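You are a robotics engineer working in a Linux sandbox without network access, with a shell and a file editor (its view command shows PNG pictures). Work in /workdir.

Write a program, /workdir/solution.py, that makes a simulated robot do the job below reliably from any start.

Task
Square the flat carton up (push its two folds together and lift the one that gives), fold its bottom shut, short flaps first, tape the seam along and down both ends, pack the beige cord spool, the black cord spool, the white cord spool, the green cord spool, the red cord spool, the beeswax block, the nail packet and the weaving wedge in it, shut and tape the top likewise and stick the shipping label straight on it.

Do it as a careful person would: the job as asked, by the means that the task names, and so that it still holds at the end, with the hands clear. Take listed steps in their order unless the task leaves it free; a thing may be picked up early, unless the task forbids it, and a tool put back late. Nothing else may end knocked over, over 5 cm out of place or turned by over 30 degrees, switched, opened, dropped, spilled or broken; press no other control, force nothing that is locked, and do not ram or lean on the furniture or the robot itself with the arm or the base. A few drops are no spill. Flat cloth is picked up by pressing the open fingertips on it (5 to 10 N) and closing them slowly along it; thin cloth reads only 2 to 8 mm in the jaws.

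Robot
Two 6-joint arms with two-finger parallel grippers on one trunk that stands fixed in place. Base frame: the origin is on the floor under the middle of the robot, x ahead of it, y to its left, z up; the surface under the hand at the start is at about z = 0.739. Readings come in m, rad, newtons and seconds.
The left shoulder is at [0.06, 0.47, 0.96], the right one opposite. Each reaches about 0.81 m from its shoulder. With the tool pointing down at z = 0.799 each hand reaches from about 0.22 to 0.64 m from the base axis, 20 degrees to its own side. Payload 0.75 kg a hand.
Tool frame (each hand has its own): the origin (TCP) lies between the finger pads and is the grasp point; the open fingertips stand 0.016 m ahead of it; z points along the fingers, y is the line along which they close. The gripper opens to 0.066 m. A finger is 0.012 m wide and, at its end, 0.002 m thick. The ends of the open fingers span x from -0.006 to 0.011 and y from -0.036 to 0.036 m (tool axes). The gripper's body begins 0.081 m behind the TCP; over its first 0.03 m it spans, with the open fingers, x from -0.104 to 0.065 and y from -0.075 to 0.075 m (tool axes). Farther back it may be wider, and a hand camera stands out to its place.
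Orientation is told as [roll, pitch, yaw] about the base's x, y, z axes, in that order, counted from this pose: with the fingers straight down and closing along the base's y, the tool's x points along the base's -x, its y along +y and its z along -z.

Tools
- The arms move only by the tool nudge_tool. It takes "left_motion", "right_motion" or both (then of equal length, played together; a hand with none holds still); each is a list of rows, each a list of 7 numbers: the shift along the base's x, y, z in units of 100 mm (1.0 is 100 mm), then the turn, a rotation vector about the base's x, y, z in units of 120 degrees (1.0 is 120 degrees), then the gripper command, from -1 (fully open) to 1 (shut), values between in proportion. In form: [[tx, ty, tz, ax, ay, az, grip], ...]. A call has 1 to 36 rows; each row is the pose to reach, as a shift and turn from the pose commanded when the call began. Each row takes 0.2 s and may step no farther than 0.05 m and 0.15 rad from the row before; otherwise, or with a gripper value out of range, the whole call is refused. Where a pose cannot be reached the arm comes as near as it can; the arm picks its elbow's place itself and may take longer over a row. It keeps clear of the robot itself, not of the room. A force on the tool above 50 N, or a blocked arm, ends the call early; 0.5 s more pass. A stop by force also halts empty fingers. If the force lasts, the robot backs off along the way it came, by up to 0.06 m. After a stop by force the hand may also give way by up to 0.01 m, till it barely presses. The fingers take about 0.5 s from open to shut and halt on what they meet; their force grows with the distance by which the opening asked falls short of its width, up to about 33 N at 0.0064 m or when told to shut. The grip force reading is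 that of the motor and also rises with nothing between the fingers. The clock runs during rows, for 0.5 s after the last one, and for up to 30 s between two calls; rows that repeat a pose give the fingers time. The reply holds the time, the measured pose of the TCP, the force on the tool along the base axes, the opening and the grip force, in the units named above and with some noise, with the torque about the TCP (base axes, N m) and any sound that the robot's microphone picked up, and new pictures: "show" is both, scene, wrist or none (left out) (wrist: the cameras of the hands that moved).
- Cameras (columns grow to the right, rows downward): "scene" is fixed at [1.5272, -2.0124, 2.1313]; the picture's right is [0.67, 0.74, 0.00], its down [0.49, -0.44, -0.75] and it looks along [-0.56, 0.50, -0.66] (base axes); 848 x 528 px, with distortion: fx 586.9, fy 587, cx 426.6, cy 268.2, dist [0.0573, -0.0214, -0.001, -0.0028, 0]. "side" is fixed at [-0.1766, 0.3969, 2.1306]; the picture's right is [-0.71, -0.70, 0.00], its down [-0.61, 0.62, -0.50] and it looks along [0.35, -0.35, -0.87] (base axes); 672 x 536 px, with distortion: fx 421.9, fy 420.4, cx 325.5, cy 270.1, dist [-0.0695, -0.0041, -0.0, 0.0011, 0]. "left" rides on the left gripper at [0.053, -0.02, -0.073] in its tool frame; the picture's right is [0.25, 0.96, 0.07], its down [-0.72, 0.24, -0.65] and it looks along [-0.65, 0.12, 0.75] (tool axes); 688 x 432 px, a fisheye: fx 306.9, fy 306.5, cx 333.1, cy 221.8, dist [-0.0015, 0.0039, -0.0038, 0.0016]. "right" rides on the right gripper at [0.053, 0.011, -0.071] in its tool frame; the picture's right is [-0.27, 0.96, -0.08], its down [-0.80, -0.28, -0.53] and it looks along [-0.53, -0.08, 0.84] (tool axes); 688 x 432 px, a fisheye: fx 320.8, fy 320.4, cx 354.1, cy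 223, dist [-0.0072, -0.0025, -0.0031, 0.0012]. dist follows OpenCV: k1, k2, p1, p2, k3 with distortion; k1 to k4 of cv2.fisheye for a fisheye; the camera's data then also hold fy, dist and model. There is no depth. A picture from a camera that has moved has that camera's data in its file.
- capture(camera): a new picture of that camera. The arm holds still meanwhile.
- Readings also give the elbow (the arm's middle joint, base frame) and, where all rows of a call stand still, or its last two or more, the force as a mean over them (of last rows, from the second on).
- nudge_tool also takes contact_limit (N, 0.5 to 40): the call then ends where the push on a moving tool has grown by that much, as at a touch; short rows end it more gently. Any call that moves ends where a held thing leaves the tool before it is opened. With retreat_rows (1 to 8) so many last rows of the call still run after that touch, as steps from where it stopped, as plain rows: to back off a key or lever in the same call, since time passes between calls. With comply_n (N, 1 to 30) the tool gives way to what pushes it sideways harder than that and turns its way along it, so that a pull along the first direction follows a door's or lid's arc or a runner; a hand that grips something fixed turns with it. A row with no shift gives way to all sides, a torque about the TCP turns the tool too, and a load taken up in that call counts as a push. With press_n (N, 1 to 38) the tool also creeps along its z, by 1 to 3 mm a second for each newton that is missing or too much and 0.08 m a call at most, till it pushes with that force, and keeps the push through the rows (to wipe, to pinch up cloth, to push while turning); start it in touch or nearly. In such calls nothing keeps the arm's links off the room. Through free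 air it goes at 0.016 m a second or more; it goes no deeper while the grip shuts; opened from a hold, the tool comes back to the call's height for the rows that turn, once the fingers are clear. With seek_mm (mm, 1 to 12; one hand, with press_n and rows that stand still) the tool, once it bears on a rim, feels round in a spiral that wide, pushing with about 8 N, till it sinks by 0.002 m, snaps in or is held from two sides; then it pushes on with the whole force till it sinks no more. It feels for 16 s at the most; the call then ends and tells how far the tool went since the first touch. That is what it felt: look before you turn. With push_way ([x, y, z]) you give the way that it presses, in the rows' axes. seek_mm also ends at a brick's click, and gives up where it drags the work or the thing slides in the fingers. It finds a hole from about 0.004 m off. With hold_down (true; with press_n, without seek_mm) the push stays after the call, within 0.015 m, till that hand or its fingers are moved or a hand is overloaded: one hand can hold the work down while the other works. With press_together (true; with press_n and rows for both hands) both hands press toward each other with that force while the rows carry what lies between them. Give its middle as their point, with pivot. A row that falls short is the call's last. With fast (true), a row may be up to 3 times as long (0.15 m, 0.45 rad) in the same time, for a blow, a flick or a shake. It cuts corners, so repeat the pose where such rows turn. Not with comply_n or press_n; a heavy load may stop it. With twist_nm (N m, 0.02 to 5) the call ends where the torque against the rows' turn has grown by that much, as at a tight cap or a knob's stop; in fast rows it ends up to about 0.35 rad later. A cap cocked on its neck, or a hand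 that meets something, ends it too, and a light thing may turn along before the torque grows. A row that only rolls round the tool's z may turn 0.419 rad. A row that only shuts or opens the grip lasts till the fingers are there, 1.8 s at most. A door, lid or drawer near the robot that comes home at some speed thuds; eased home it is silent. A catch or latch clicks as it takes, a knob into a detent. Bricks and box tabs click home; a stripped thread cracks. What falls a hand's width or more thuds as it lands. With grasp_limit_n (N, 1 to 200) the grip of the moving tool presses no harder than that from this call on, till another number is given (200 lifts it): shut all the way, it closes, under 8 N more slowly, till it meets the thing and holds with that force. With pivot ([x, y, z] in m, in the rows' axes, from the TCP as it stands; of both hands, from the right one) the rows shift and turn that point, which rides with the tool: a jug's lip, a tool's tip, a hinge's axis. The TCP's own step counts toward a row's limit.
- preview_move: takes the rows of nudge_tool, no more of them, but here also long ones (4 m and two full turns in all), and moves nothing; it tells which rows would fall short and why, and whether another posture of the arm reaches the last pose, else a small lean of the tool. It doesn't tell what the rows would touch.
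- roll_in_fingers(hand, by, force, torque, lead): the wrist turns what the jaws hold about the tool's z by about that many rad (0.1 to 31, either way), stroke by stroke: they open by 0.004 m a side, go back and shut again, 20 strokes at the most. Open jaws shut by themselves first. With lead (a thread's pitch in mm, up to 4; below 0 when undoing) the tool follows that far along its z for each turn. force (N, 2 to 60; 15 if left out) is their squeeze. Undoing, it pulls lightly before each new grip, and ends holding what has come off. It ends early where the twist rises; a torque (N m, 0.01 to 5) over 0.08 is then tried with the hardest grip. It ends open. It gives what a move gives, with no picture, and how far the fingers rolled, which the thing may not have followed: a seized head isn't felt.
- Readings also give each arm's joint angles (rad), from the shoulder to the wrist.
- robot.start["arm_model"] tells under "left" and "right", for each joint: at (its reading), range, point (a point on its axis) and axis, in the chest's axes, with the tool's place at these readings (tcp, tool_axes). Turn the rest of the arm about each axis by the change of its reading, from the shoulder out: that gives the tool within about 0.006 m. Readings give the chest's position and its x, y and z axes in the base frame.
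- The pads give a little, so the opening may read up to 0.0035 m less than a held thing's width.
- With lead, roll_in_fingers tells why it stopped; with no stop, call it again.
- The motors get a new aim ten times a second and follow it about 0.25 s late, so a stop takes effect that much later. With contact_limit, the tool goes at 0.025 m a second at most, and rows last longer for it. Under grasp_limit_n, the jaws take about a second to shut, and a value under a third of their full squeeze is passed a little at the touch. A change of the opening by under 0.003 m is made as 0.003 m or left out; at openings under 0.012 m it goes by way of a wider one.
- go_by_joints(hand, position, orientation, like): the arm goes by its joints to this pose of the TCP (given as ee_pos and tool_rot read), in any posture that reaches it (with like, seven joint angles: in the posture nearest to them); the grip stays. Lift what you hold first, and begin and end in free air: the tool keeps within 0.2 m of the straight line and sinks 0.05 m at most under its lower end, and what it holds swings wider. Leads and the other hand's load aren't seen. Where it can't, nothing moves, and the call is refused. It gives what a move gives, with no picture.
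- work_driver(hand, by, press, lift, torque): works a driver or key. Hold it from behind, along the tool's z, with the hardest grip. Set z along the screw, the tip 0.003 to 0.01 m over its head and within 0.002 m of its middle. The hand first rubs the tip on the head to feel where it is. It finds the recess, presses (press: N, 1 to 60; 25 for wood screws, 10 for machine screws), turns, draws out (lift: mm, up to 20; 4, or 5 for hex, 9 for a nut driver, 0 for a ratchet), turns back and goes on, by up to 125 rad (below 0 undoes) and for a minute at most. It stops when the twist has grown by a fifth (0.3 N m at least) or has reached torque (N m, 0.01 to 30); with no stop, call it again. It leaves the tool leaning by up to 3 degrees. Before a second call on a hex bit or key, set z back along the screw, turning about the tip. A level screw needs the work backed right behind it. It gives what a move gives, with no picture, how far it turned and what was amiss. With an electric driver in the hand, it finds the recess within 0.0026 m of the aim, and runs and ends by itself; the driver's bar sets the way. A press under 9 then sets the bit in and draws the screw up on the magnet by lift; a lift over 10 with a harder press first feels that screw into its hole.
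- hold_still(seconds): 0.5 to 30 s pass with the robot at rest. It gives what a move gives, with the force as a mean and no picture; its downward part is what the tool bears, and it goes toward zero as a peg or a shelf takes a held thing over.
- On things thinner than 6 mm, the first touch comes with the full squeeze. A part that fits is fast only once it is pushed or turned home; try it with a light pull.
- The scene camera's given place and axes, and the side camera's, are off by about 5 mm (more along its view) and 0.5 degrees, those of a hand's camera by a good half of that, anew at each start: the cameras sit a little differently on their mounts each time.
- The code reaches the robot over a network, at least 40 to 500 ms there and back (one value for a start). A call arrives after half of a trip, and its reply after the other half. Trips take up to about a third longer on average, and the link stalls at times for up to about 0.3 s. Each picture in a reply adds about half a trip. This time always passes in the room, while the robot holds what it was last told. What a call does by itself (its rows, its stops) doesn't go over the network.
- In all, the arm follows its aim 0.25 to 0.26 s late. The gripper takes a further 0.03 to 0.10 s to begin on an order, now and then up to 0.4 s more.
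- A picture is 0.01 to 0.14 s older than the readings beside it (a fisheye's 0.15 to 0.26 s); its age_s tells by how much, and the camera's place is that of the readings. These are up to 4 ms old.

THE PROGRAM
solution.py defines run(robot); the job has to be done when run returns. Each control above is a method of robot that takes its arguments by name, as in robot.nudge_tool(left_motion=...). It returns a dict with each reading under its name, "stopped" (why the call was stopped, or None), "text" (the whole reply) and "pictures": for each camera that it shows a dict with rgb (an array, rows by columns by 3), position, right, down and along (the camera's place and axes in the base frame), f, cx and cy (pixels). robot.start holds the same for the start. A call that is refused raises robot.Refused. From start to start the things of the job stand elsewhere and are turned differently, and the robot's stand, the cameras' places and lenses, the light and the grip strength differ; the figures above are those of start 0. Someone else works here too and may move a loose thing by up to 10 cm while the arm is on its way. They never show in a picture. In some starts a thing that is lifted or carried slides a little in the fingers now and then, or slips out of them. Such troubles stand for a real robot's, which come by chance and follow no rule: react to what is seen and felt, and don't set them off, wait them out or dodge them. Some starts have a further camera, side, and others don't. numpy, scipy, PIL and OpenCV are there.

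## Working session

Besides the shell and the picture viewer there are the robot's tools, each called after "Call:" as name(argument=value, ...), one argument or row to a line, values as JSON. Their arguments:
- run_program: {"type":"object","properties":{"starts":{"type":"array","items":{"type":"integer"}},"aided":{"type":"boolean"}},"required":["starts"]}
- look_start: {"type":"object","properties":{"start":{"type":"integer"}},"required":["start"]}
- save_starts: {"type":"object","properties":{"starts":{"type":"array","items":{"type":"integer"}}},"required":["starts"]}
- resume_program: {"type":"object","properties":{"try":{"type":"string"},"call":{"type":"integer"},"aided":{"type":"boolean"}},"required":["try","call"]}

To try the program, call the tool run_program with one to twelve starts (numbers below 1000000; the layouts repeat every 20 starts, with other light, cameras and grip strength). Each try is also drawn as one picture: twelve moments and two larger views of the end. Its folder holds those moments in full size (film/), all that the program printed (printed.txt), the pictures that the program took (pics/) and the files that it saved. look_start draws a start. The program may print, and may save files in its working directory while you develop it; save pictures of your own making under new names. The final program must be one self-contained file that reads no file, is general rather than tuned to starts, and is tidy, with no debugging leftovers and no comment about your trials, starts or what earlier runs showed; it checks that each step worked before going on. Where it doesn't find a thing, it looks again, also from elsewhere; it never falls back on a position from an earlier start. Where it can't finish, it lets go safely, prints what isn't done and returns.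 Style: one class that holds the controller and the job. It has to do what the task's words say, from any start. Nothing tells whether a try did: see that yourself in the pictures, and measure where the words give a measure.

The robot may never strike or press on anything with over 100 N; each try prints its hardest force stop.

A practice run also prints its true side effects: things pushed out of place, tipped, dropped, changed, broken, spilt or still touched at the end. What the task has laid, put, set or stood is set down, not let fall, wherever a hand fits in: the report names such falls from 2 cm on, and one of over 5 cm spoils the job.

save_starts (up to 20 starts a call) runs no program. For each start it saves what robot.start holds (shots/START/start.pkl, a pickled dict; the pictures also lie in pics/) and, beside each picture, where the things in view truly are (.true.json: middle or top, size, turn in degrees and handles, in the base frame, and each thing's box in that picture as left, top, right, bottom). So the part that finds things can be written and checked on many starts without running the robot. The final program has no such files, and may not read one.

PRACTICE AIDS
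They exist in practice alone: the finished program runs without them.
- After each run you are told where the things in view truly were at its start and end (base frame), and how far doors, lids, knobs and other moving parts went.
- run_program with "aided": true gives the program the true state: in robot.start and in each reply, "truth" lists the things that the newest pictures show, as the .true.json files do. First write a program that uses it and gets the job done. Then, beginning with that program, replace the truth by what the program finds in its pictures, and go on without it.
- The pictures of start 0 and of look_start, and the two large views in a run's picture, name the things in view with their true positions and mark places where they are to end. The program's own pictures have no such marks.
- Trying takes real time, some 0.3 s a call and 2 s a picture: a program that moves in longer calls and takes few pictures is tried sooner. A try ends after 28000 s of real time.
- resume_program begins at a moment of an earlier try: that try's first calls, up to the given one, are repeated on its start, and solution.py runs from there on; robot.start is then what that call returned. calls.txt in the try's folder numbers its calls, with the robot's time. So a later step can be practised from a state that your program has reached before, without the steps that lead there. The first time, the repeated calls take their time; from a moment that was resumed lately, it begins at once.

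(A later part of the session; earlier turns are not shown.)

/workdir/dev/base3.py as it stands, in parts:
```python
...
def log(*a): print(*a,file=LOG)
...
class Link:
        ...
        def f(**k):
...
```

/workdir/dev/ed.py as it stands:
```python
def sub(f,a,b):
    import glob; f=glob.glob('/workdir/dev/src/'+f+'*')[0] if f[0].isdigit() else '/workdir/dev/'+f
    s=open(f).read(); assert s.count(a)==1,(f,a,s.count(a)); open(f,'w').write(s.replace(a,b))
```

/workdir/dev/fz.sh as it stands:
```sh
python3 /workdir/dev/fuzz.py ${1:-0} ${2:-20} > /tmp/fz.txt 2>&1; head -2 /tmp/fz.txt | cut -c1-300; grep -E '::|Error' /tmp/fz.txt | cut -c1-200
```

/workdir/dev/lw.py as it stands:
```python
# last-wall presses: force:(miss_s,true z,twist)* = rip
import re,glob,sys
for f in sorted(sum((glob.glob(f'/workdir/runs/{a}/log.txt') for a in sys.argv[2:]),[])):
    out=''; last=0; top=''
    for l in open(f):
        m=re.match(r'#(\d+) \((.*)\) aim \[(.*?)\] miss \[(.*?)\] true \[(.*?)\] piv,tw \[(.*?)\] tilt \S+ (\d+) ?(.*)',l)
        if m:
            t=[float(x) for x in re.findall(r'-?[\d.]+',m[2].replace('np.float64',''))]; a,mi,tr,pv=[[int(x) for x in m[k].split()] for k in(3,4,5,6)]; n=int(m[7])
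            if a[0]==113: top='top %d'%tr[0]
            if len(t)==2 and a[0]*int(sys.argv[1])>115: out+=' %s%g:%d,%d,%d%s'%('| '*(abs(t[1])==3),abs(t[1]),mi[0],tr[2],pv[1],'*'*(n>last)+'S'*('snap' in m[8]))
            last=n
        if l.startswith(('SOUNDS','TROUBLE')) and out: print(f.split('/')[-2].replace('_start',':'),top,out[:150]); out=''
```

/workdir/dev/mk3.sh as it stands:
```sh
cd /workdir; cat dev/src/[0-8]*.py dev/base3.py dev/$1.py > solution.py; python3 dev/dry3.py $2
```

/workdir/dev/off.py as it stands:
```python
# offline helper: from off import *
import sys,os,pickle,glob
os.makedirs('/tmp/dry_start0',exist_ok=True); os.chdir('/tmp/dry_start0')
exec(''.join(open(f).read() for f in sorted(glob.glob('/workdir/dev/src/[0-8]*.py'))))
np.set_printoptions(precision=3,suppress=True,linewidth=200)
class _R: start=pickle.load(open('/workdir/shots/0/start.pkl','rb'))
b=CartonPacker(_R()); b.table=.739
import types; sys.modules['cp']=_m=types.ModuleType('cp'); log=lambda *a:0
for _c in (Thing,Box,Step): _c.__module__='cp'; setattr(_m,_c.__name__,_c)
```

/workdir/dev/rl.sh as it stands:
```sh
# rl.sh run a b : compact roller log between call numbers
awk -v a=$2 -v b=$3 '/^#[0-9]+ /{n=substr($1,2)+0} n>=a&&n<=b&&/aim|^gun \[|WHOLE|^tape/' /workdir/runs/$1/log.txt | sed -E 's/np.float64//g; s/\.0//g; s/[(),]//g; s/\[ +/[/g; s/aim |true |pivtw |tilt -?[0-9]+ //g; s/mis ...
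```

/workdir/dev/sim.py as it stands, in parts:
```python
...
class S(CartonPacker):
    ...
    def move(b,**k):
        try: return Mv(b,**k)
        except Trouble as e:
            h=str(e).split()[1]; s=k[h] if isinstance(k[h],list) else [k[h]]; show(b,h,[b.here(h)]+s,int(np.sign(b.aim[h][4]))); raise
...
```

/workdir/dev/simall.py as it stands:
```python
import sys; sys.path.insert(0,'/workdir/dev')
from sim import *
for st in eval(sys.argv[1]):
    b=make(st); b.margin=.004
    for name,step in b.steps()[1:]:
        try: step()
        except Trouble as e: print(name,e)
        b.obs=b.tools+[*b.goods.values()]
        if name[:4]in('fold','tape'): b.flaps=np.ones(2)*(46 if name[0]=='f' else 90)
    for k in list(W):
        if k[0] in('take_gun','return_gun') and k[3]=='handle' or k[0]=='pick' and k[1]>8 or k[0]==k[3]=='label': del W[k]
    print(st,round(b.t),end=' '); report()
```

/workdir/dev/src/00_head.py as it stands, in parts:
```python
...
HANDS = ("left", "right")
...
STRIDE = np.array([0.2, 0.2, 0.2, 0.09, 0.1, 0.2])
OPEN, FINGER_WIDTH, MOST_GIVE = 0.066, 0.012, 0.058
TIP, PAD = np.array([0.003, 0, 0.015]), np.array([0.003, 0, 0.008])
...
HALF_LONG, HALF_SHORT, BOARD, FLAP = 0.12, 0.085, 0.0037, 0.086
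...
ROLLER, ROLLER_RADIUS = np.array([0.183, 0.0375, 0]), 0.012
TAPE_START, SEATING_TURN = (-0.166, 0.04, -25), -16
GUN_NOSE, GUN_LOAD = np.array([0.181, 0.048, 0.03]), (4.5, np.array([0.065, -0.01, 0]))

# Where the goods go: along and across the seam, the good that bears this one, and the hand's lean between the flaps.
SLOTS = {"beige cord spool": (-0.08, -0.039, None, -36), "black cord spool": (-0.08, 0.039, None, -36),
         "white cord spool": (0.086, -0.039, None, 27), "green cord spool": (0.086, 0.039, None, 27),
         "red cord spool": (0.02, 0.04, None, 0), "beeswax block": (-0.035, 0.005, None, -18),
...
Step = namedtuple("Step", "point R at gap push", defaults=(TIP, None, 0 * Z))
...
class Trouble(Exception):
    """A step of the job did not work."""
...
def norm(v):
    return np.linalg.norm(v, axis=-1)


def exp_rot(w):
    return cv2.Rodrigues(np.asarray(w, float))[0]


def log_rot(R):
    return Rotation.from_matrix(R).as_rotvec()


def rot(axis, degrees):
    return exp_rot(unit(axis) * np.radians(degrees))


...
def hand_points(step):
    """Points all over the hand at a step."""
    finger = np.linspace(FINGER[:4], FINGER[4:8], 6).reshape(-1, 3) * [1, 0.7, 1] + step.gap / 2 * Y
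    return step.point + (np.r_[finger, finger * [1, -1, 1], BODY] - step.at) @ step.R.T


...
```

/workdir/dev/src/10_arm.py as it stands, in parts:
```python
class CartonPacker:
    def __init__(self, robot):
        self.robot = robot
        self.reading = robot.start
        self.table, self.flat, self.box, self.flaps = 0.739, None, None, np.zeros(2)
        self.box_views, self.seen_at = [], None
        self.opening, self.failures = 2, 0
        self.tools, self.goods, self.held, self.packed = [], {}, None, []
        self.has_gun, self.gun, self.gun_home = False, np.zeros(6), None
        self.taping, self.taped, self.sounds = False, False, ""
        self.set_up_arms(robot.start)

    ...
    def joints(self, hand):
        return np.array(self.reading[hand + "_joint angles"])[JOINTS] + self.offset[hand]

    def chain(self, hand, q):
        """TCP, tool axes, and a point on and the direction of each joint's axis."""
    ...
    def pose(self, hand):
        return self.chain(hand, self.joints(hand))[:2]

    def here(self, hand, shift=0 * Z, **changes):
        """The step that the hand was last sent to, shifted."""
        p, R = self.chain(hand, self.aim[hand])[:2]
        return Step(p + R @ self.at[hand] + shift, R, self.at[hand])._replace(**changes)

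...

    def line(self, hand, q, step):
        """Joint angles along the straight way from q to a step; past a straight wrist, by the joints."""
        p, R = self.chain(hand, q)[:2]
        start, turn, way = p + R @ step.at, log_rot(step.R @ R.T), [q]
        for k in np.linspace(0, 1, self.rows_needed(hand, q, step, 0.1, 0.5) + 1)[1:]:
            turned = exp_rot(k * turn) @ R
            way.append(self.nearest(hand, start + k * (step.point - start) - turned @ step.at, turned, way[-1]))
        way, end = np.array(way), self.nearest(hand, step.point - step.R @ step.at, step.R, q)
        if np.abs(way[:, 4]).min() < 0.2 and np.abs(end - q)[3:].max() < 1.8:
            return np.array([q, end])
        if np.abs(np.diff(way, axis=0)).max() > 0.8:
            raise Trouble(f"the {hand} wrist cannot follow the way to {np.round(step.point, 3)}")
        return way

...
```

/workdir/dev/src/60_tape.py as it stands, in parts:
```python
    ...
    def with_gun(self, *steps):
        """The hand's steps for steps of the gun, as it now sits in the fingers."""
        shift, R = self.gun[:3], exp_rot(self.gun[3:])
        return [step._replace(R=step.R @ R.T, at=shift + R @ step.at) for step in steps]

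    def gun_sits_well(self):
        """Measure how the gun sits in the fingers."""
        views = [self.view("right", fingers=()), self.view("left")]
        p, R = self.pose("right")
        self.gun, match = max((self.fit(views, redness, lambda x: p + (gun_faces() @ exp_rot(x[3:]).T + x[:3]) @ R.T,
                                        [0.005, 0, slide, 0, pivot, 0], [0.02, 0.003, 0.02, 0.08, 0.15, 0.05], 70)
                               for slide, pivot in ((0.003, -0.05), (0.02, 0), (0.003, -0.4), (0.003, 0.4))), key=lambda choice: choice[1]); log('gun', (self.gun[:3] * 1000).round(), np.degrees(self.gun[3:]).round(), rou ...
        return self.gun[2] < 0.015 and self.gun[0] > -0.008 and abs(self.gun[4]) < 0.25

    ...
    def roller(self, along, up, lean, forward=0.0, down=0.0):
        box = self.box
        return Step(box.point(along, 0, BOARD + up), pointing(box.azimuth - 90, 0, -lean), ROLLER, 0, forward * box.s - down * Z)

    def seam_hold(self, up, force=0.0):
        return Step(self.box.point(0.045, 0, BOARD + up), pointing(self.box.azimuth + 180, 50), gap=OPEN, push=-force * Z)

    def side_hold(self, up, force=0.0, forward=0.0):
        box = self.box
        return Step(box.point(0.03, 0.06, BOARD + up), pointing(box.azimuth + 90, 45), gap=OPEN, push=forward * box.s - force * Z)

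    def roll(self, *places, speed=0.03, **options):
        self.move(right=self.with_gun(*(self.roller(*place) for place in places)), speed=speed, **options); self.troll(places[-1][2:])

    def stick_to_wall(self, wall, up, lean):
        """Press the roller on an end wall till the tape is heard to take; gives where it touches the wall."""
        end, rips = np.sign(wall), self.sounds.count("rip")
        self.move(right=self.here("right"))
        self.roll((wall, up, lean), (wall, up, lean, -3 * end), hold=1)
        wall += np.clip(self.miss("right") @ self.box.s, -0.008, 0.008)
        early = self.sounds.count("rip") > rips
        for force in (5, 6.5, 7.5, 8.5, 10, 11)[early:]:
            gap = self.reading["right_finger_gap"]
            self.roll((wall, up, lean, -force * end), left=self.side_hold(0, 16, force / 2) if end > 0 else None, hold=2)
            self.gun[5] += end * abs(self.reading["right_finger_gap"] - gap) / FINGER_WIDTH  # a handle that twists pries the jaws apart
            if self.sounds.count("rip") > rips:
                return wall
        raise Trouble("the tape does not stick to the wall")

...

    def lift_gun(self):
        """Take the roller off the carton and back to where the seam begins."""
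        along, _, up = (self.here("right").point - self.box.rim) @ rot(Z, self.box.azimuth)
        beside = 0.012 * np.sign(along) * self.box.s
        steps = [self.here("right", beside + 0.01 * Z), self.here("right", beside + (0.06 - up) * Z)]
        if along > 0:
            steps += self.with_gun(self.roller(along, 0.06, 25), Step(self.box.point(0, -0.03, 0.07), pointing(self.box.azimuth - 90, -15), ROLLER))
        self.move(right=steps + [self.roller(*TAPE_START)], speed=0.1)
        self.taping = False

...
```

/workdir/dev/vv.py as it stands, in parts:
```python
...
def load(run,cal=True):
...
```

```bash
cd /workdir && cat > /tmp/t2.py <<'E'
import sys; sys.path.insert(0,'/workdir/dev')
from off import *
S=pickle.load(open('/workdir/runs/087_start46/state.pkl','rb'))
b.__dict__.update(S[1040]); box=b.box
def play(ways,**k):
    for q,gap,push,at in ways['left'][::2]:
        p,R=b.chain('left',q)[:2]; P=hand_points(Step(p,R,0*Z,gap)); L=(P-box.rim)@np.array([box.s,box.n,Z]).T
        m=np.abs(L[:,1])<.045; i=np.argmin(np.where(m,L[:,0],9)); t=(p+R@TIP-box.rim)@np.array([box.s,box.n,Z]).T
        print(q.round(2),(t*1000).round(),(L[i]*1000).round() if m.any() else '')
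b.play=play
b.move(left=[b.seam_hold(0.03), b.side_hold(0.03), b.side_hold(0, 16)], speed=0.08)
for h in HANDS:
    print(h,((b.chain(h,b.aim[h])[2][[2,3]]-box.rim)@np.array([box.s,box.n,Z]).T).round(2))
E
python3 /tmp/t2.py; grep -n -A3 "^#104[01] " runs/087_start46/log.txt | cut -c1-220
```

```text
[ 1.1   0.35  1.94 -1.    0.39  1.38] [45.  0. 10.] [ 34. -35. 164.]
[ 1.1   0.32  1.93 -0.93  0.41  1.3 ] [45.  0. 22.] [ 34. -35. 176.]
[ 1.1   0.3   1.92 -0.87  0.43  1.24] [45.  0. 34.] [ 34.  -0. 188.]
[ 1.03  0.33  1.87 -1.04  0.23  1.23] [  2. -12.  54.] [-7. 22. 57.]
[ 0.97  0.37  1.81 -1.21  0.04  1.23] [-27. -24.  71.] [-42.   8.  75.]
[ 0.9   0.4   1.76 -1.38 -0.16  1.22] [-44. -32.  83.] [-65.  -4.  88.]
[ 0.83  0.44  1.7  -1.54 -0.36  1.22] [-50. -36.  87.] [-75. -12.  94.]
[ 0.77  0.47  1.65 -1.71 -0.56  1.21] [-45. -32.  83.] [-74. -14.  92.]
[ 0.7   0.51  1.59 -1.88 -0.76  1.2 ] [-31. -19.  73.] [-63.  -7.  82.]
[ 0.64  0.55  1.54 -2.05 -0.96  1.2 ] [-11.   5.  57.] [-52.  40. 117.]
[ 0.57  0.58  1.48 -2.22 -1.16  1.19] [15. 39. 41.] [-24.  44.  60.]
[ 0.54  0.61  1.46 -2.3  -1.25  1.18] [30. 60. 29.] 
[ 0.54  0.62  1.47 -2.3  -1.24  1.16] [30. 60. 19.] 
[ 0.54  0.64  1.47 -2.29 -1.22  1.14] [30. 60.  9.] 
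left [[ 0.37  0.11  0.37]
 [ 0.18 -0.    0.17]]
right [[-0.01 -0.45  0.38]
 [-0.04 -0.2   0.2 ]]
333:#1040 (14.0, 2.0, 10.0) aim [-50   0   8] miss [ 1 -1 -1] true [-44  -2   9] piv,tw [-1 -1] tilt 0 4 
334:#1041 L1088 l [0 4 1] r [-6  1 -2] 90 [0.386, 0.025, 0.751] -34.0 
335-#1042 (16.0, 2.0, 10.0) aim [30  0  8] miss [ 2  0 -2] true [ 36 -14   9] piv,tw [ 3 -2] tilt -4 5 snap
336-#1043 (20.0, 1.0, 10.0) aim [113   0   8] miss [-5  0 -2] true [112 -15   9] piv,tw [ 3 -2] tilt -4 5 snap
337-#1044 (69.0,) aim [146   0  -7] miss [ 2  1 -2] true [155 -13 -13] piv,tw [ 4 -1] tilt -1 5 snap
```

```bash
cd /workdir; cat dev/fuzz.py; cat > /tmp/t3.py <<'E'
import sys; sys.path.insert(0,'/workdir/dev')
import sim
from sim import *
L0=S.line; D={}
def line(b,h,q,step):
    w=L0(b,h,q,step); f=sys._getframe(1)
    if f.f_code.co_name=='posture': return w
    while f.f_code.co_name in('<dictcomp>','move','both','roll'): f=f.f_back
    W=interp1d(np.linspace(0,1,len(w)),w,axis=0)(np.linspace(0,1,9))
    C=[b.chain(h,x)[:2] for x in W]; P=np.array([p+R@step.at for p,R in C])
    d=norm(P-np.linspace(P[0],P[-1],9)).max(); t=log_rot(C[-1][1]@C[0][1].T)
    a=max(norm(log_rot(C[k][1]@(exp_rot(k/8*t)@C[0][1]).T)) for k in range(9))
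    if d>.004 or a>.04: D.setdefault((f.f_code.co_name,f.f_lineno-f.f_code.co_firstlineno,h),[]).append((d,a))
    return w
S.line=line
sys.argv=['',0,20]; exec(open('/workdir/dev/fuzz.py').read())
for k,v in D.items(): print(k,len(v),'%.0f mm %.0f deg'%(max(x[0] for x in v)*1000,np.degrees(max(x[1] for x in v))))
E
python3 /tmp/t3.py | tail -20
```

```text
# fuzz.py n : kinematic feasibility of all steps under random offsets and places
import sys,traceback; sys.path.insert(0,'/workdir/dev')
from sim import *
import sim
S.command=CartonPacker.command
def swing(b,h,q,pace=1): b.play({h:[(q,b.gap[h],0*Z,b.at[h])]})
S.swing=swing
def find_box(b,hands=HANDS):
    [b.look(h,BOX_LOOKS) for h in hands]; k=1 if b.fresh else .35; b.fresh=False
    b.box=Box(b.box.rim+k*np.r_[rng.uniform(-.015,.015,2),0],b.box.azimuth+k*rng.uniform(-7,7)); b.seen_at=b.reading['time']; b.flaps=flaps()
S.find_box=find_box; S.jit=1
def sits(b): b.gun=np.r_[rng.uniform(-.003,.008),0,rng.uniform(-.003,.01),rng.normal(0,.03),rng.uniform(-.16,.03),rng.normal(0,.03)]; return True
S.gun_sits_well=sits
verbose()
from collections import Counter; C=Counter()
for k in range(*map(int,sys.argv[1:])):
    rng=np.random.default_rng(k); st=[0,1,2,3,4,6,7,8,11,12][k%10]; b=make(st)
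    b.offset={h:rng.normal(0,[.015,.008,.008,.05,.05,.05]) for h in HANDS}; b.joints=lambda h:b.aim[h]
    b.tools=[t._replace(foot=t.foot+np.r_[rng.normal(0,.008,2),0],azimuth=t.azimuth+rng.normal(0,3)) for t in b.tools]
    for name,step in b.steps()[1:]:
        b.fresh=True; b.next_flaps={'fold':np.array([86,46]*2),'tape':90,'stic':90}.get(name[:4],0)
        try: step()
        except Trouble as e:
            f=[f for f in traceback.extract_tb(e.__traceback__) if f.name not in('move','line','nearest','both','ready','ready_both','posture','roll')][-1]
            C[name[:12],f.name,f.lineno,str(e)[:32]]+=1; print(k,b.aim['right'][3:].round(1),end=' '); b.gun=np.zeros(6)
            if not b.box: break
print(); src=''.join(open(f).read() for f in sorted(glob.glob('/workdir/dev/src/[0-8]*.py'))).split('\n')
for k,v in C.most_common(): print(v,*k,'::',src[k[2]-1].strip()[:90])

('take_gun', 18, 'right') 12 7 mm 2 deg
('take_gun', 22, 'right') 14 16 mm 4 deg
('shove_box', 14, 'right') 104 64 mm 16 deg
('lay_tape', 11, 'left') 20 123 mm 19 deg
('take_label', 19, 'right') 2 6 mm 2 deg
('take_label', 24, 'right') 3 57 mm 6 deg
('take_gun', 13, 'right') 4 8 mm 1 deg
('fold_long_flaps', 32, 'right') 2 13 mm 3 deg
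('lay_tape', 5, 'right') 1 31 mm 5 deg
```

```bash
cd /workdir && python3 - <<'E'
import sys; sys.path.insert(0,'dev')
from ed import sub
sub('10','''past a straight wrist, by the joints."""''','''past a straight wrist, its joints turn evenly."""''')
sub('10','''            return np.array([q, end])
''','''            return np.array([self.shifted(hand, q + k * (end - q), step.at, start + k * (step.point - start)) for k in np.linspace(0, 1, 13)])
''')
sub('10','''    def line(self''','''    def shifted(self, hand, q, at, point):
        """Joint angles with the wrist as in q that bring the tool's point `at` to `point`."""
        for _ in range(3):
            p, R, points, axes = self.chain(hand, q)
            rates = np.cross(axes[:3], p + R @ at - points[:3])
            q = q + np.pad(np.linalg.lstsq(rates.T, point - p - R @ at, rcond=0.06)[0], (0, 3))
        return q

    def line(self''')
E
sh dev/mk3.sh f19 0; python3 /tmp/t3.py | tail -20; python3 /tmp/t2.py; cat dev/src/40_flaps.py | sed -n 1,200p | grep -n "def shove_box" -A18 dev/src/*.py | cut -d- -f3- | cut -c1-200
```

```text
dry END 0


('take_gun', 22, 'right') 12 0 mm 3 deg
('shove_box', 14, 'right') 83 0 mm 11 deg
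('lay_tape', 11, 'left') 20 1 mm 10 deg
('take_label', 24, 'right') 3 0 mm 7 deg
('lay_tape', 5, 'right') 1 0 mm 4 deg
[ 1.1   0.35  1.94 -1.    0.39  1.38] [45.  0. 10.] [ 34. -35. 164.]
[ 1.1   0.32  1.93 -0.93  0.41  1.3 ] [45.  0. 22.] [ 34. -35. 176.]
[ 1.1   0.3   1.92 -0.87  0.43  1.24] [45.  0. 34.] [ 34.  -0. 188.]
[ 1.03  0.27  2.01 -1.04  0.23  1.23] [42.  7. 34.] [33. 41. 38.]
[ 0.95  0.25  2.07 -1.21  0.04  1.23] [41. 14. 34.] [27. 44. 38.]
[ 0.85  0.25  2.09 -1.38 -0.16  1.22] [39. 21. 34.] [ 50.  26. 188.]
[ 0.76  0.28  2.07 -1.54 -0.36  1.22] [37. 28. 34.] [ 49.  37. 187.]
[ 0.67  0.32  2.   -1.71 -0.56  1.21] [36. 35. 34.] [58. 11. 38.]
[ 0.6   0.39  1.9  -1.88 -0.76  1.2 ] [34. 42. 34.] [60. 22. 38.]
[ 0.55  0.46  1.75 -2.05 -0.96  1.2 ] [32. 49. 34.] [63. 35. 38.]
[ 0.54  0.55  1.56 -2.22 -1.16  1.19] [31. 56. 34.] 
[ 0.54  0.61  1.46 -2.3  -1.25  1.18] [30. 60. 29.] 
[ 0.54  0.62  1.47 -2.3  -1.24  1.16] [30. 60. 19.] 
[ 0.54  0.64  1.47 -2.29 -1.22  1.14] [30. 60.  9.] 
left [[ 0.37  0.11  0.37]
 [ 0.18 -0.    0.17]]
right [[-0.01 -0.45  0.38]
 [-0.04 -0.2   0.2 ]]
dev/src/50_turn.py:13:    def shove_box(self, box, place, azimuth):
        """Cage two opposite corners between the open fingers and slide the carton to a place."""
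        def corner(hand, box, out=0.0, up=0.0):
            sign, toward = SIDE[hand], box.azimuth - 55
            point = box.point(sign * (HALF_LONG - 0.0233), sign * (HALF_SHORT - 0.0153), up - 0.028)
            return Step(point + sign * out * heading(toward), pointing(toward + 90 + 90 * sign, 41 + 80 * up), gap=OPEN)

        goal = np.array([*place, box.rim[2]])
        boxes = [Box(box.rim + k * (goal - box.rim), box.azimuth + k * (azimuth - box.azimuth)) for k in np.linspace(0, 1, 7)]
        ways = {h: [corner(h, box, 0.065, 0.13), corner(h, box, 0.06)] + [corner(h, b) for b in boxes]
                + [corner(h, boxes[-1], 0.05), corner(h, boxes[-1], 0.05, 0.13)] for h in HANDS}
        for hand in HANDS:
            self.ready(hand, ways[hand])
        for part, speed in ((slice(1, 2), 0.15), (slice(2, -1), 0.05), (slice(-1, None), 0.15)):
            self.move(**{h: ways[h][part] for h in HANDS}, speed=speed)
        self.box = boxes[-1]

    def clamp(self, centre, azimuth, roll, force, out=0.0, right_roll=0):
        """Both end walls pressed: the left hand's two fingertips turn the carton about the right hand's shut tip."""
```

```bash
cd /workdir && python3 dev/lw.py 1 '08[4-7]*'; echo; python3 dev/lw.py -1 '08[4-7]*'; sh dev/rl.sh 087_start46 735 765
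```

```text
084:31 top 100  | 3:1,-5,-1* 6.5:0,-6,0 | 3:-1,-28,0 5:0,-30,0 6.5:-3,-34,2* 5:-2,-38,1 5:-3,-38,2 5:-2,-37,2S
084:31 top 98  | 3:0,-9,-1 5:-1,-11,0 6.5:-6,-15,2* | 3:-6,-34,2 5:0,-41,2* 5:0,-44,2 5:-1,-42,2 5:0,-42,3S
084:33 top 98  | 3:4,-12,-1 5:0,-12,-1* | 3:0,-33,-1 5:0,-33,-1 6.5:0,-33,-1* 5:0,-39,-1 5:1,-41,-1 5:1,-39,-1 5:3,-39,-1S
084:33 top 100  | 3:6,-18,-1* 6.5:0,-18,-1 | 3:1,-38,-1 5:0,-39,-1 6.5:-1,-40,-1* 5:-1,-48,-1 5:0,-47,-1 5:0,-47,-1S
084:43 top 99  | 3:-1,-14,-1 5:-3,-18,0 6.5:-7,-25,3 8:-12,-30,5 10:-21,-41,10* | 3:-14,-62,10 5:-13,-67,9 6.5:-13,-68,9 8:-14,-69,10 10:-18,-72,11 12:-23,-77,13
084:43 top 100  | 3:-1,-14,-1 5:-2,-16,-1 6.5:-8,-25,3 8:-12,-30,5 10:-21,-38,8 12:-26,-44,11*S | 3:-13,-62,11S 5:-17,-69,11S 6.5:-17,-70,12S 8:-18,-70,11S 10:-18,-7
084:43 top 101  | 3:-2,-15,-1 5:-3,-18,0 6.5:-8,-24,3 8:-13,-30,6 10:-22,-38,9 12:-26,-43,11* | 3:-13,-63,11 5:-18,-71,12 6.5:-18,-70,11 8:-18,-70,11 10:-19,-75,12 1
084:43 top 99  | 3:-2,-12,-1 5:-2,-15,0 6.5:-8,-22,3 8:-13,-28,5 10:-22,-38,9* | 3:-13,-59,9 5:-13,-63,9 6.5:-14,-64,9 8:-14,-65,9 10:-18,-70,12 12:-25,-76,14
085:43 top 96  | 3:-1,-14,-1 5:-3,-17,0 6.5:-5,-20,1* | 3:-2,-44,1 5:-1,-46,2 6.5:-5,-51,4 7.5:-5,-52,7* 5:-2,-48,8 5:-2,-46,9 5:-2,-45,8S
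085:43 top 97  | 3:-2,-22,-1 5:-1,-21,-1 6.5:-5,-28,1* | 3:-1,-47,2 5:0,-47,2 6.5:-9,-59,6 7.5:-6,-59,10*S 5:2,-50,12 5:3,-49,12 5:3,-49,12S
087:42 top 100  | 3:0,-7,-1 5:0,-7,-1* | 3:1,-28,-1 5:0,-27,-1* 5:1,-29,-1 5:2,-27,-2 5:2,-27,-1 5:3,-28,-1 5:4,-27,-1 5:4,-26,0S
087:42 top 100  | 3:0,-4,-1 5:-8,4,-1 6.5:-8,3,-1 7.5:-44,10,-1 8.5:-45,9,-1 10:-53,10,-1 11:-58,9,-1
087:42 top 101  | 3:-4,-5,-1 5:-9,5,-1 6.5:-38,11,-1 7.5:-39,10,-1 8.5:-45,9,-1 10:-53,10,-1 11:-56,11,-2
087:42 top 102  | 3:-6,-4,-1 5:-23,11,-2 6.5:-33,8,-1 7.5:-40,8,-1 8.5:-44,9,-1 10:-54,11,-2 11:-56,9,-1
087:42 top 100  | 3:-5,-4,-1 5:-27,10,-1 6.5:-36,9,-1 7.5:-41,11,-2 8.5:-44,11,-2 10:-54,11,-2 11:-57,10,-1
087:45 top 96  | 3:0,-13,-1* 6.5:-2,-15,0 | 3:-2,-36,0 5:0,-38,1 6.5:-5,-44,3 7.5:-4,-45,6* 5:-1,-39,7 5:-1,-39,8 5:0,-38,8S
087:45 top 100  | 3:-2,-14,0 5:-1,-15,0 6.5:-4,-18,1* | 3:-1,-36,1 5:0,-37,1 6.5:-3,-42,3* 5:-3,-41,4 5:-3,-40,4 5:-2,-39,4S
087:46 top 137  | 3:-10,-27,0 5:-6,-34,2 6.5:-10,-40,6 7.5:-10,-44,11 8.5:-8,-44,17* | 3:19,-29,15* 6.5:9,-26,16 5:11,-31,18 5:10,-31,18 5:12,-31,18 5:12,-31,18 5:13
087:46 top 112  | 3:-8,-21,-1 5:-8,-34,3 6.5:-9,-37,8 7.5:-8,-39,13* | 3:13,-33,12 5:3,-30,12 6.5:4,-30,13 7.5:2,-31,14 8.5:1,-31,16 10:1,-33,21 11:4,-30,27
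087:46 top 115  | 3:-10,-25,-1S 5:-9,-34,3S 6.5:-8,-38,7S 7.5:-9,-41,12S 8.5:-6,-40,16S 10:-4,-40,24S 11:1,-27,36S
087:46 top 108  | 3:-6,-19,0 5:-8,-30,4 6.5:-7,-32,8 7.5:-6,-34,13* | 3:11,-33,13 5:3,-27,12 6.5:4,-28,13 7.5:3,-28,13 8.5:0,-30,15 10:-1,-31,18 11:1,-30,24
087:46 top 112  | 3:-7,-19,-1S 5:-8,-33,4S 6.5:-8,-34,8S 7.5:-7,-36,13*S | 3:12,-32,12S 5:4,-30,13S 6.5:4,-28,12S 7.5:2,-32,14S 8.5:1,-31,16S 10:1,-31,21S 11:2,-28,2
087:47 top 97  | 3:2,-10,-2 5:-1,-13,-1 6.5:-1,-10,-1 7.5:-2,-13,-1* | 3:-1,-32,-1 5:0,-34,-1* 5:0,-35,0 5:-2,-35,1 5:-2,-36,1S

084:31 top 100  | 3:7,-38,-2 5:1,-39,-2 6.5:1,-40,-2* | 3:2,-9,-2 5:0,-10,-2 6.5:1,-10,-2*
084:31 top 98  | 3:7,-38,-2 5:0,-42,-2* | 3:1,-11,-2 5:0,-12,-2 6.5:1,-14,-3*
084:33 top 98  | 3:6,-46,-1 5:0,-44,0 6.5:0,-48,-1* | 3:0,-13,0 5:1,-14,-1 6.5:1,-14,0*
084:33 top 100  | 3:2,-43,0 5:1,-45,-1 6.5:0,-45,-1* | 3:1,-14,0 5:-1,-15,0 6.5:0,-15,0*
084:43 top 99  | 3:5,-46,-2 5:1,-48,-2 6.5:3,-50,-3* | 3:3,-18,-3 5:0,-18,-3*
084:43 top 100  | 3:3,-48,-2 5:2,-49,-2 6.5:3,-50,-2* | 3:3,-17,-2 5:-1,-21,-3*
084:43 top 101  | 3:2,-47,-2 5:1,-49,-2 6.5:3,-50,-2* | 3:2,-20,-3 5:0,-19,-2 6.5:1,-21,-3*
084:43 top 99  | 3:3,-49,-2 5:1,-52,-2 6.5:3,-53,-3* | 3:3,-20,-3* 6.5:2,-22,-3
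085:43 top 96  | 3:5,-50,-2* 6.5:3,-53,-3 | 3:2,-18,-3 5:0,-19,-2*
085:43 top 97  | 3:3,-49,-1 5:2,-50,-2 6.5:5,-55,-4* | 3:-1,-21,-3 5:0,-21,-3*
087:42 top 100  | 3:7,-38,-1 5:-1,-39,-1 6.5:0,-39,-1* | 3:0,-12,-2 5:0,-11,-1 6.5:0,-10,-1*
087:42 top 100  | 3:7,-39,-1 5:1,-40,-1 6.5:1,-40,-1* | 3:1,-11,-1 5:0,-15,-1*
087:42 top 101  | 3:4,-40,-1 5:0,-41,-1* | 3:0,-13,-1 5:-1,-14,-1*
087:42 top 102  | 3:3,-39,-1* 6.5:0,-41,-1 | 3:-1,-11,-1 5:0,-14,-1*
087:42 top 100  | 3:3,-39,0 5:0,-39,-1 6.5:0,-42,-1* | 3:0,-12,-1 5:0,-14,-1*
087:45 top 96  | 3:4,-40,-1 5:0,-39,-1 6.5:1,-43,-2* | 3:1,-12,-2 5:0,-13,-2 6.5:1,-12,-2*
087:45 top 100  | 3:1,-39,0 5:2,-39,-1 6.5:2,-42,-2* | 3:3,-16,-2 5:0,-17,-2 6.5:0,-18,-2*
087:46   | 3:5,-41,-2 5:1,-41,-2 6.5:6,-49,-5 7.5:6,-52,-8* | 3:-8,-10,-4 5:25,10,-2 6.5:28,12,-2 7.5:34,12,-3 8.5:38,13,-2 10:47,15,-2 11:50,15,-2
087:46 top 137  | 3:6,-38,-2 5:2,-42,-2 6.5:4,-47,-5* | 3:-4,-11,-3 5:0,-9,-3 6.5:2,-11,-4 7.5:4,-13,-6*
087:46 top 112  | 3:7,-42,-2 5:4,-47,-4 6.5:6,-50,-5* | 3:-4,-17,-3 5:1,-12,-3 6.5:4,-16,-5*
087:46 top 115  | 3:6,-41,-2 5:4,-45,-3 6.5:7,-50,-6* | 3:-6,-11,-3 5:1,-10,-5 6.5:1,-10,-5*
087:46 top 108  | 3:6,-43,-2 5:3,-46,-4 6.5:9,-52,-6* | 3:-6,-12,-3 5:7,1,-3*
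087:46 top 112  | 3:6,-41,-2 5:2,-44,-3 6.5:9,-52,-7* | 3:-8,-13,-3 5:7,3,-2*
087:47 top 97  | 3:5,-40,-1* 6.5:1,-39,-1 | 3:0,-14,-2 5:1,-14,-2 6.5:1,-14,-2*
#744 [-166 0 40] [-1 2 1] [-170 13 42] [-3 -1] 1 snapsnap
#745 -40 [-156 0 -30] [-1 1 2] [-165 1 -32] [-3 -1] 0 
#747 -40 3 [-136 0 -29] [7 1 -7] [-139 1 -42] [-3 -2] 0 
#748 -40 5 [-129 0 -29] [4 -1 -10] [-138 0 -47] [-3 -4] 0 
#749 -40 6.5 [-129 0 -29] [6 0 -11] [-137 0 -50] [-3 -5] 1 
#751 -40 3 [-129 0 -1] [-4 -2 -14] [-139 -2 -17] [-3 -3] 1 
#752 -40 5 [-133 0 -1] [1 0 -10] [-138 0 -12] [-3 -3] 1 
#753 -40 6.5 [-133 0 -1] [4 0 -8] [-138 1 -16] [-3 -5] 2 
#755 14 [-98 0 28] [2 -2 -5] [-90 0 25] [-3 -2] 2 
#756 14 0 7 [-98 0 12] [3 -2 -5] [-89 -1 9] [-3 -2] 3 
#757 14 2 10 [-50 0 7] [3 -1 0] [-43 -2 9] [-2 -2] 4 
#759 16 2 10 [30 0 7] [3 1 0] [38 -11 9] [1 -2] 7 
#760 20 1 10 [113 0 7] [-5 1 0] [112 -10 9] [1 -2] 9 
#761 69 [146 0 -7] [3 -2 -2] [157 -13 -11] [1 -1] 9 
#763 69 -3 [136 0 -7] [-8 0 -8] [136 -12 -21] [1 -1] 9 
#764 69 -5 [128 0 -7] [-8 0 -11] [136 -9 -34] [1 3] 9 
#765 69 -6.5 [128 0 -7] [-9 1 -14] [136 -10 -37] [1 8] 9 
```

```bash
cd /workdir && python3 - <<'E'
import sys; sys.path.insert(0,'dev')
from ed import sub
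sub('60','''        shift, R = self.gun[:3], exp_rot(self.gun[3:])
        return [step''','''        twist = self.twist_way * np.interp(self.reading["right_finger_gap"] - self.seated_gap, *PRYING)
        shift, R = self.gun[:3], rot(Z, twist) @ exp_rot(self.gun[3:])
        return [step''')
sub('60','''        return self.gun[2] < 0.015''','''        self.seated_gap, self.twist_way = self.reading["right_finger_gap"], 0
        return self.gun[2] < 0.015''')
sub('10','''        self.has_gun, self.gun, self.gun_home = False, np.zeros(6), None
''','''        self.has_gun, self.gun, self.gun_home = False, np.zeros(6), None
        self.seated_gap, self.twist_way = OPEN, 0
''')
sub('00','OPEN, FINGER_WIDTH, MOST_GIVE = 0.066, 0.012, 0.058','OPEN, MOST_GIVE = 0.066, 0.058')
sub('00','''np.array([0.065, -0.01, 0]))
''','''np.array([0.065, -0.01, 0]))

# A handle that twists in the jaws pries them apart: by how much, for how many degrees.
PRYING = (0, 0.003, 0.008, 0.013), (0, 12, 25, 37)
''')
s=open('dev/src/60_tape.py').read()
a=s.index('    def stick_to_wall'); b=s.index('    def lift_gun')
s=s[:a]+'''    def roller_place(self):
        """Where the roller has got to: along the seam, across it, and above the carton's top."""
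        (p, R), (step,) = self.pose("right"), self.with_gun(self.roller(0, 0, 0))
        return (p + R @ step.at - step.point) @ rot(Z, self.box.azimuth)

    def stick_to_wall(self, wall, up, lean):
        """Press the roller on an end wall till the tape is heard to take; gives where it touches the wall."""
        end, rips = np.sign(wall), self.sounds.count("rip")
        self.move(right=self.here("right"))
        self.roll((wall, up, lean), (wall, up, lean, -3 * end), hold=1)
        self.twist_way = end
        wall = np.clip(self.roller_place()[0], wall - 0.008, wall + 0.008)
        early = self.sounds.count("rip") > rips
        for force in (5, 6, 6.8, 7.6, 8.5, 10, 11)[early:]:
            self.roll((wall, up, lean, -force * end), left=self.side_hold(0, 16, force / 2) if end > 0 else None, hold=2)
            if self.sounds.count("rip") > rips:
                return wall
        raise Trouble("the tape does not stick to the wall")

    def lay_tape(self):
        """Up the near wall, along the seam and down the far wall, where the gun is tipped onto its blade."""
        top, wall, self.sounds = ROLLER_RADIUS, HALF_LONG + BOARD + ROLLER_RADIUS, ""
        self.roll((-0.156, -0.03, -40), speed=0.06)
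        self.stick_to_wall(self.stick_to_wall(-wall, -0.029, -40), -0.002, -40)
        self.roll((-0.144, -0.002, -40))
        self.roll((-0.144, 0.028, -25), (-0.098, 0.028, 14), speed=0.05)
        self.roll((-0.098, top, 14), (-0.098, top, 14, 0, 7), hold=1)
        top = np.clip(self.roller_place()[2], top - 0.008, top + 0.004)
        self.roll((-0.098, top, 14, 1, 10), (-0.05, top, 14, 2, 10))
        if self.roller_place()[0] < -0.075:
            raise Trouble("the roller is caught")
        self.move(left=[self.seam_hold(0.03), self.side_hold(0.03), self.side_hold(0, 16)], speed=0.08); self.dbg()
        self.roll((0.03, top, 16, 2, 10))
        self.roll((0.11, top, 20, 1, 10), hold=1)
        self.roll((0.11, top, 24, 0, 4), (0.11, top, 64, 0, 4), hold=1)
        edge = np.clip(self.roller_place()[2] - ROLLER_RADIUS, -0.018, 0.008); log('EDGE', round(edge * 1000))
        self.roll((0.115, edge + 0.024, 64), (0.146, edge + 0.022, 66), (0.146, edge - 0.002, 69), speed=0.05)
        wall = self.stick_to_wall(wall, edge - 0.002, 69)
        whole, tail = "snap" not in self.sounds, edge - 0.024; log('WHOLE', whole)
        if self.roller_place()[2] > tail:
            wall = self.stick_to_wall(wall, tail, 62)
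        self.sounds = ""
        for lean in range(53, 20, -5):
            self.roll((wall, tail, lean, -5), spin=0.2)
            if "snap" in self.sounds:
                break
        self.roll((wall + 0.004, tail, 45), (0.16, tail + 0.004, 45), left=self.side_hold(0, 8), speed=0.08)
        return whole and "snap" in self.sounds

'''+s[b:]
open('dev/src/60_tape.py','w').write(s)
E
grep -n "def troll" -A9 dev/base3.py dev/*.py | head -14 | cut -c1-420; for r in 087_start42 087_start45 087_start47 084_start31 084_start33 085_start43; do sh dev/rl.sh $r 0 2000 | grep " 20 1 10" | cut -d' ' -f5-13| head -2 | tr '\n' ' '; echo; done
```

```text
[113 0 4] [-5 1 1] [100 10 11] [113 0 4] [-4 -1 -2] [100 1 9] 
[113 0 6] [-9 1 -1] [96 -1 10] [113 0 7] [-7 1 -1] [100 -9 8] 
[113 0 7] [-8 1 -1] [97 5 10] 
[113 0 4] [-4 0 -2] [100 0 11] [113 0 4] [-7 -2 -5] [98 -5 9] 
[113 0 10] [-7 2 0] [98 4 12] [113 0 14] [-6 2 0] [100 -1 10] 
[113 0 9] [-6 0 -1] [96 6 10] [113 0 8] [-7 1 0] [97 -2 8] 
```

```bash
cd /workdir && python3 - <<'E'
import sys; sys.path.insert(0,'dev')
from ed import sub
sub('60','(0.11, top, 20, 1, 10)','(0.113, top, 20, 1, 10)')
sub('60','self.roll((0.11, top, 24, 0, 4), (0.11, top, 64, 0, 4), hold=1)','self.roll((0.105, top, 24, 0, 4), (0.1, top, 64, 0, 4), hold=1)')
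sub('60','(0.115, edge + 0.024, 64), (0.146, edge + 0.022, 66), (0.146, edge - 0.002, 69)','(0.11, edge + 0.024, 64), (0.146, edge + 0.022, 66), (0.146, edge - 0.004, 69)')
sub('60','wall, edge - 0.002, 69','wall, edge - 0.004, 69')
sub('60','edge - 0.024;','edge - 0.026;')
E
sh dev/mk3.sh f19 0; sh dev/fz.sh; python3 dev/simall.py '[3,6]'
```

```text
dry END 0


3 1406 crack_open 7 l spool 2 st 3 | crack_open 9 l spool 2 st 3 | crack_open 14 l spool 2 st 3 | open_up 19 l spool 3 st 3 | fold_long_flaps 30 l HAND 2 st  | take_label 21 r label -11 st 3 | take_label 22 r label -11 st 3 | take_label 23 r label -1 st 3 | 
6 1429 turn_over 11 r feeder 1 st 6 | turn_over 15 r feeder 3 st 6 | fold_long_flaps 30 l HAND 2 st  | take_label 21 r label -11 st 6 | take_label 22 r label -11 st 6 | take_label 23 r label -1 st 6 | 
```

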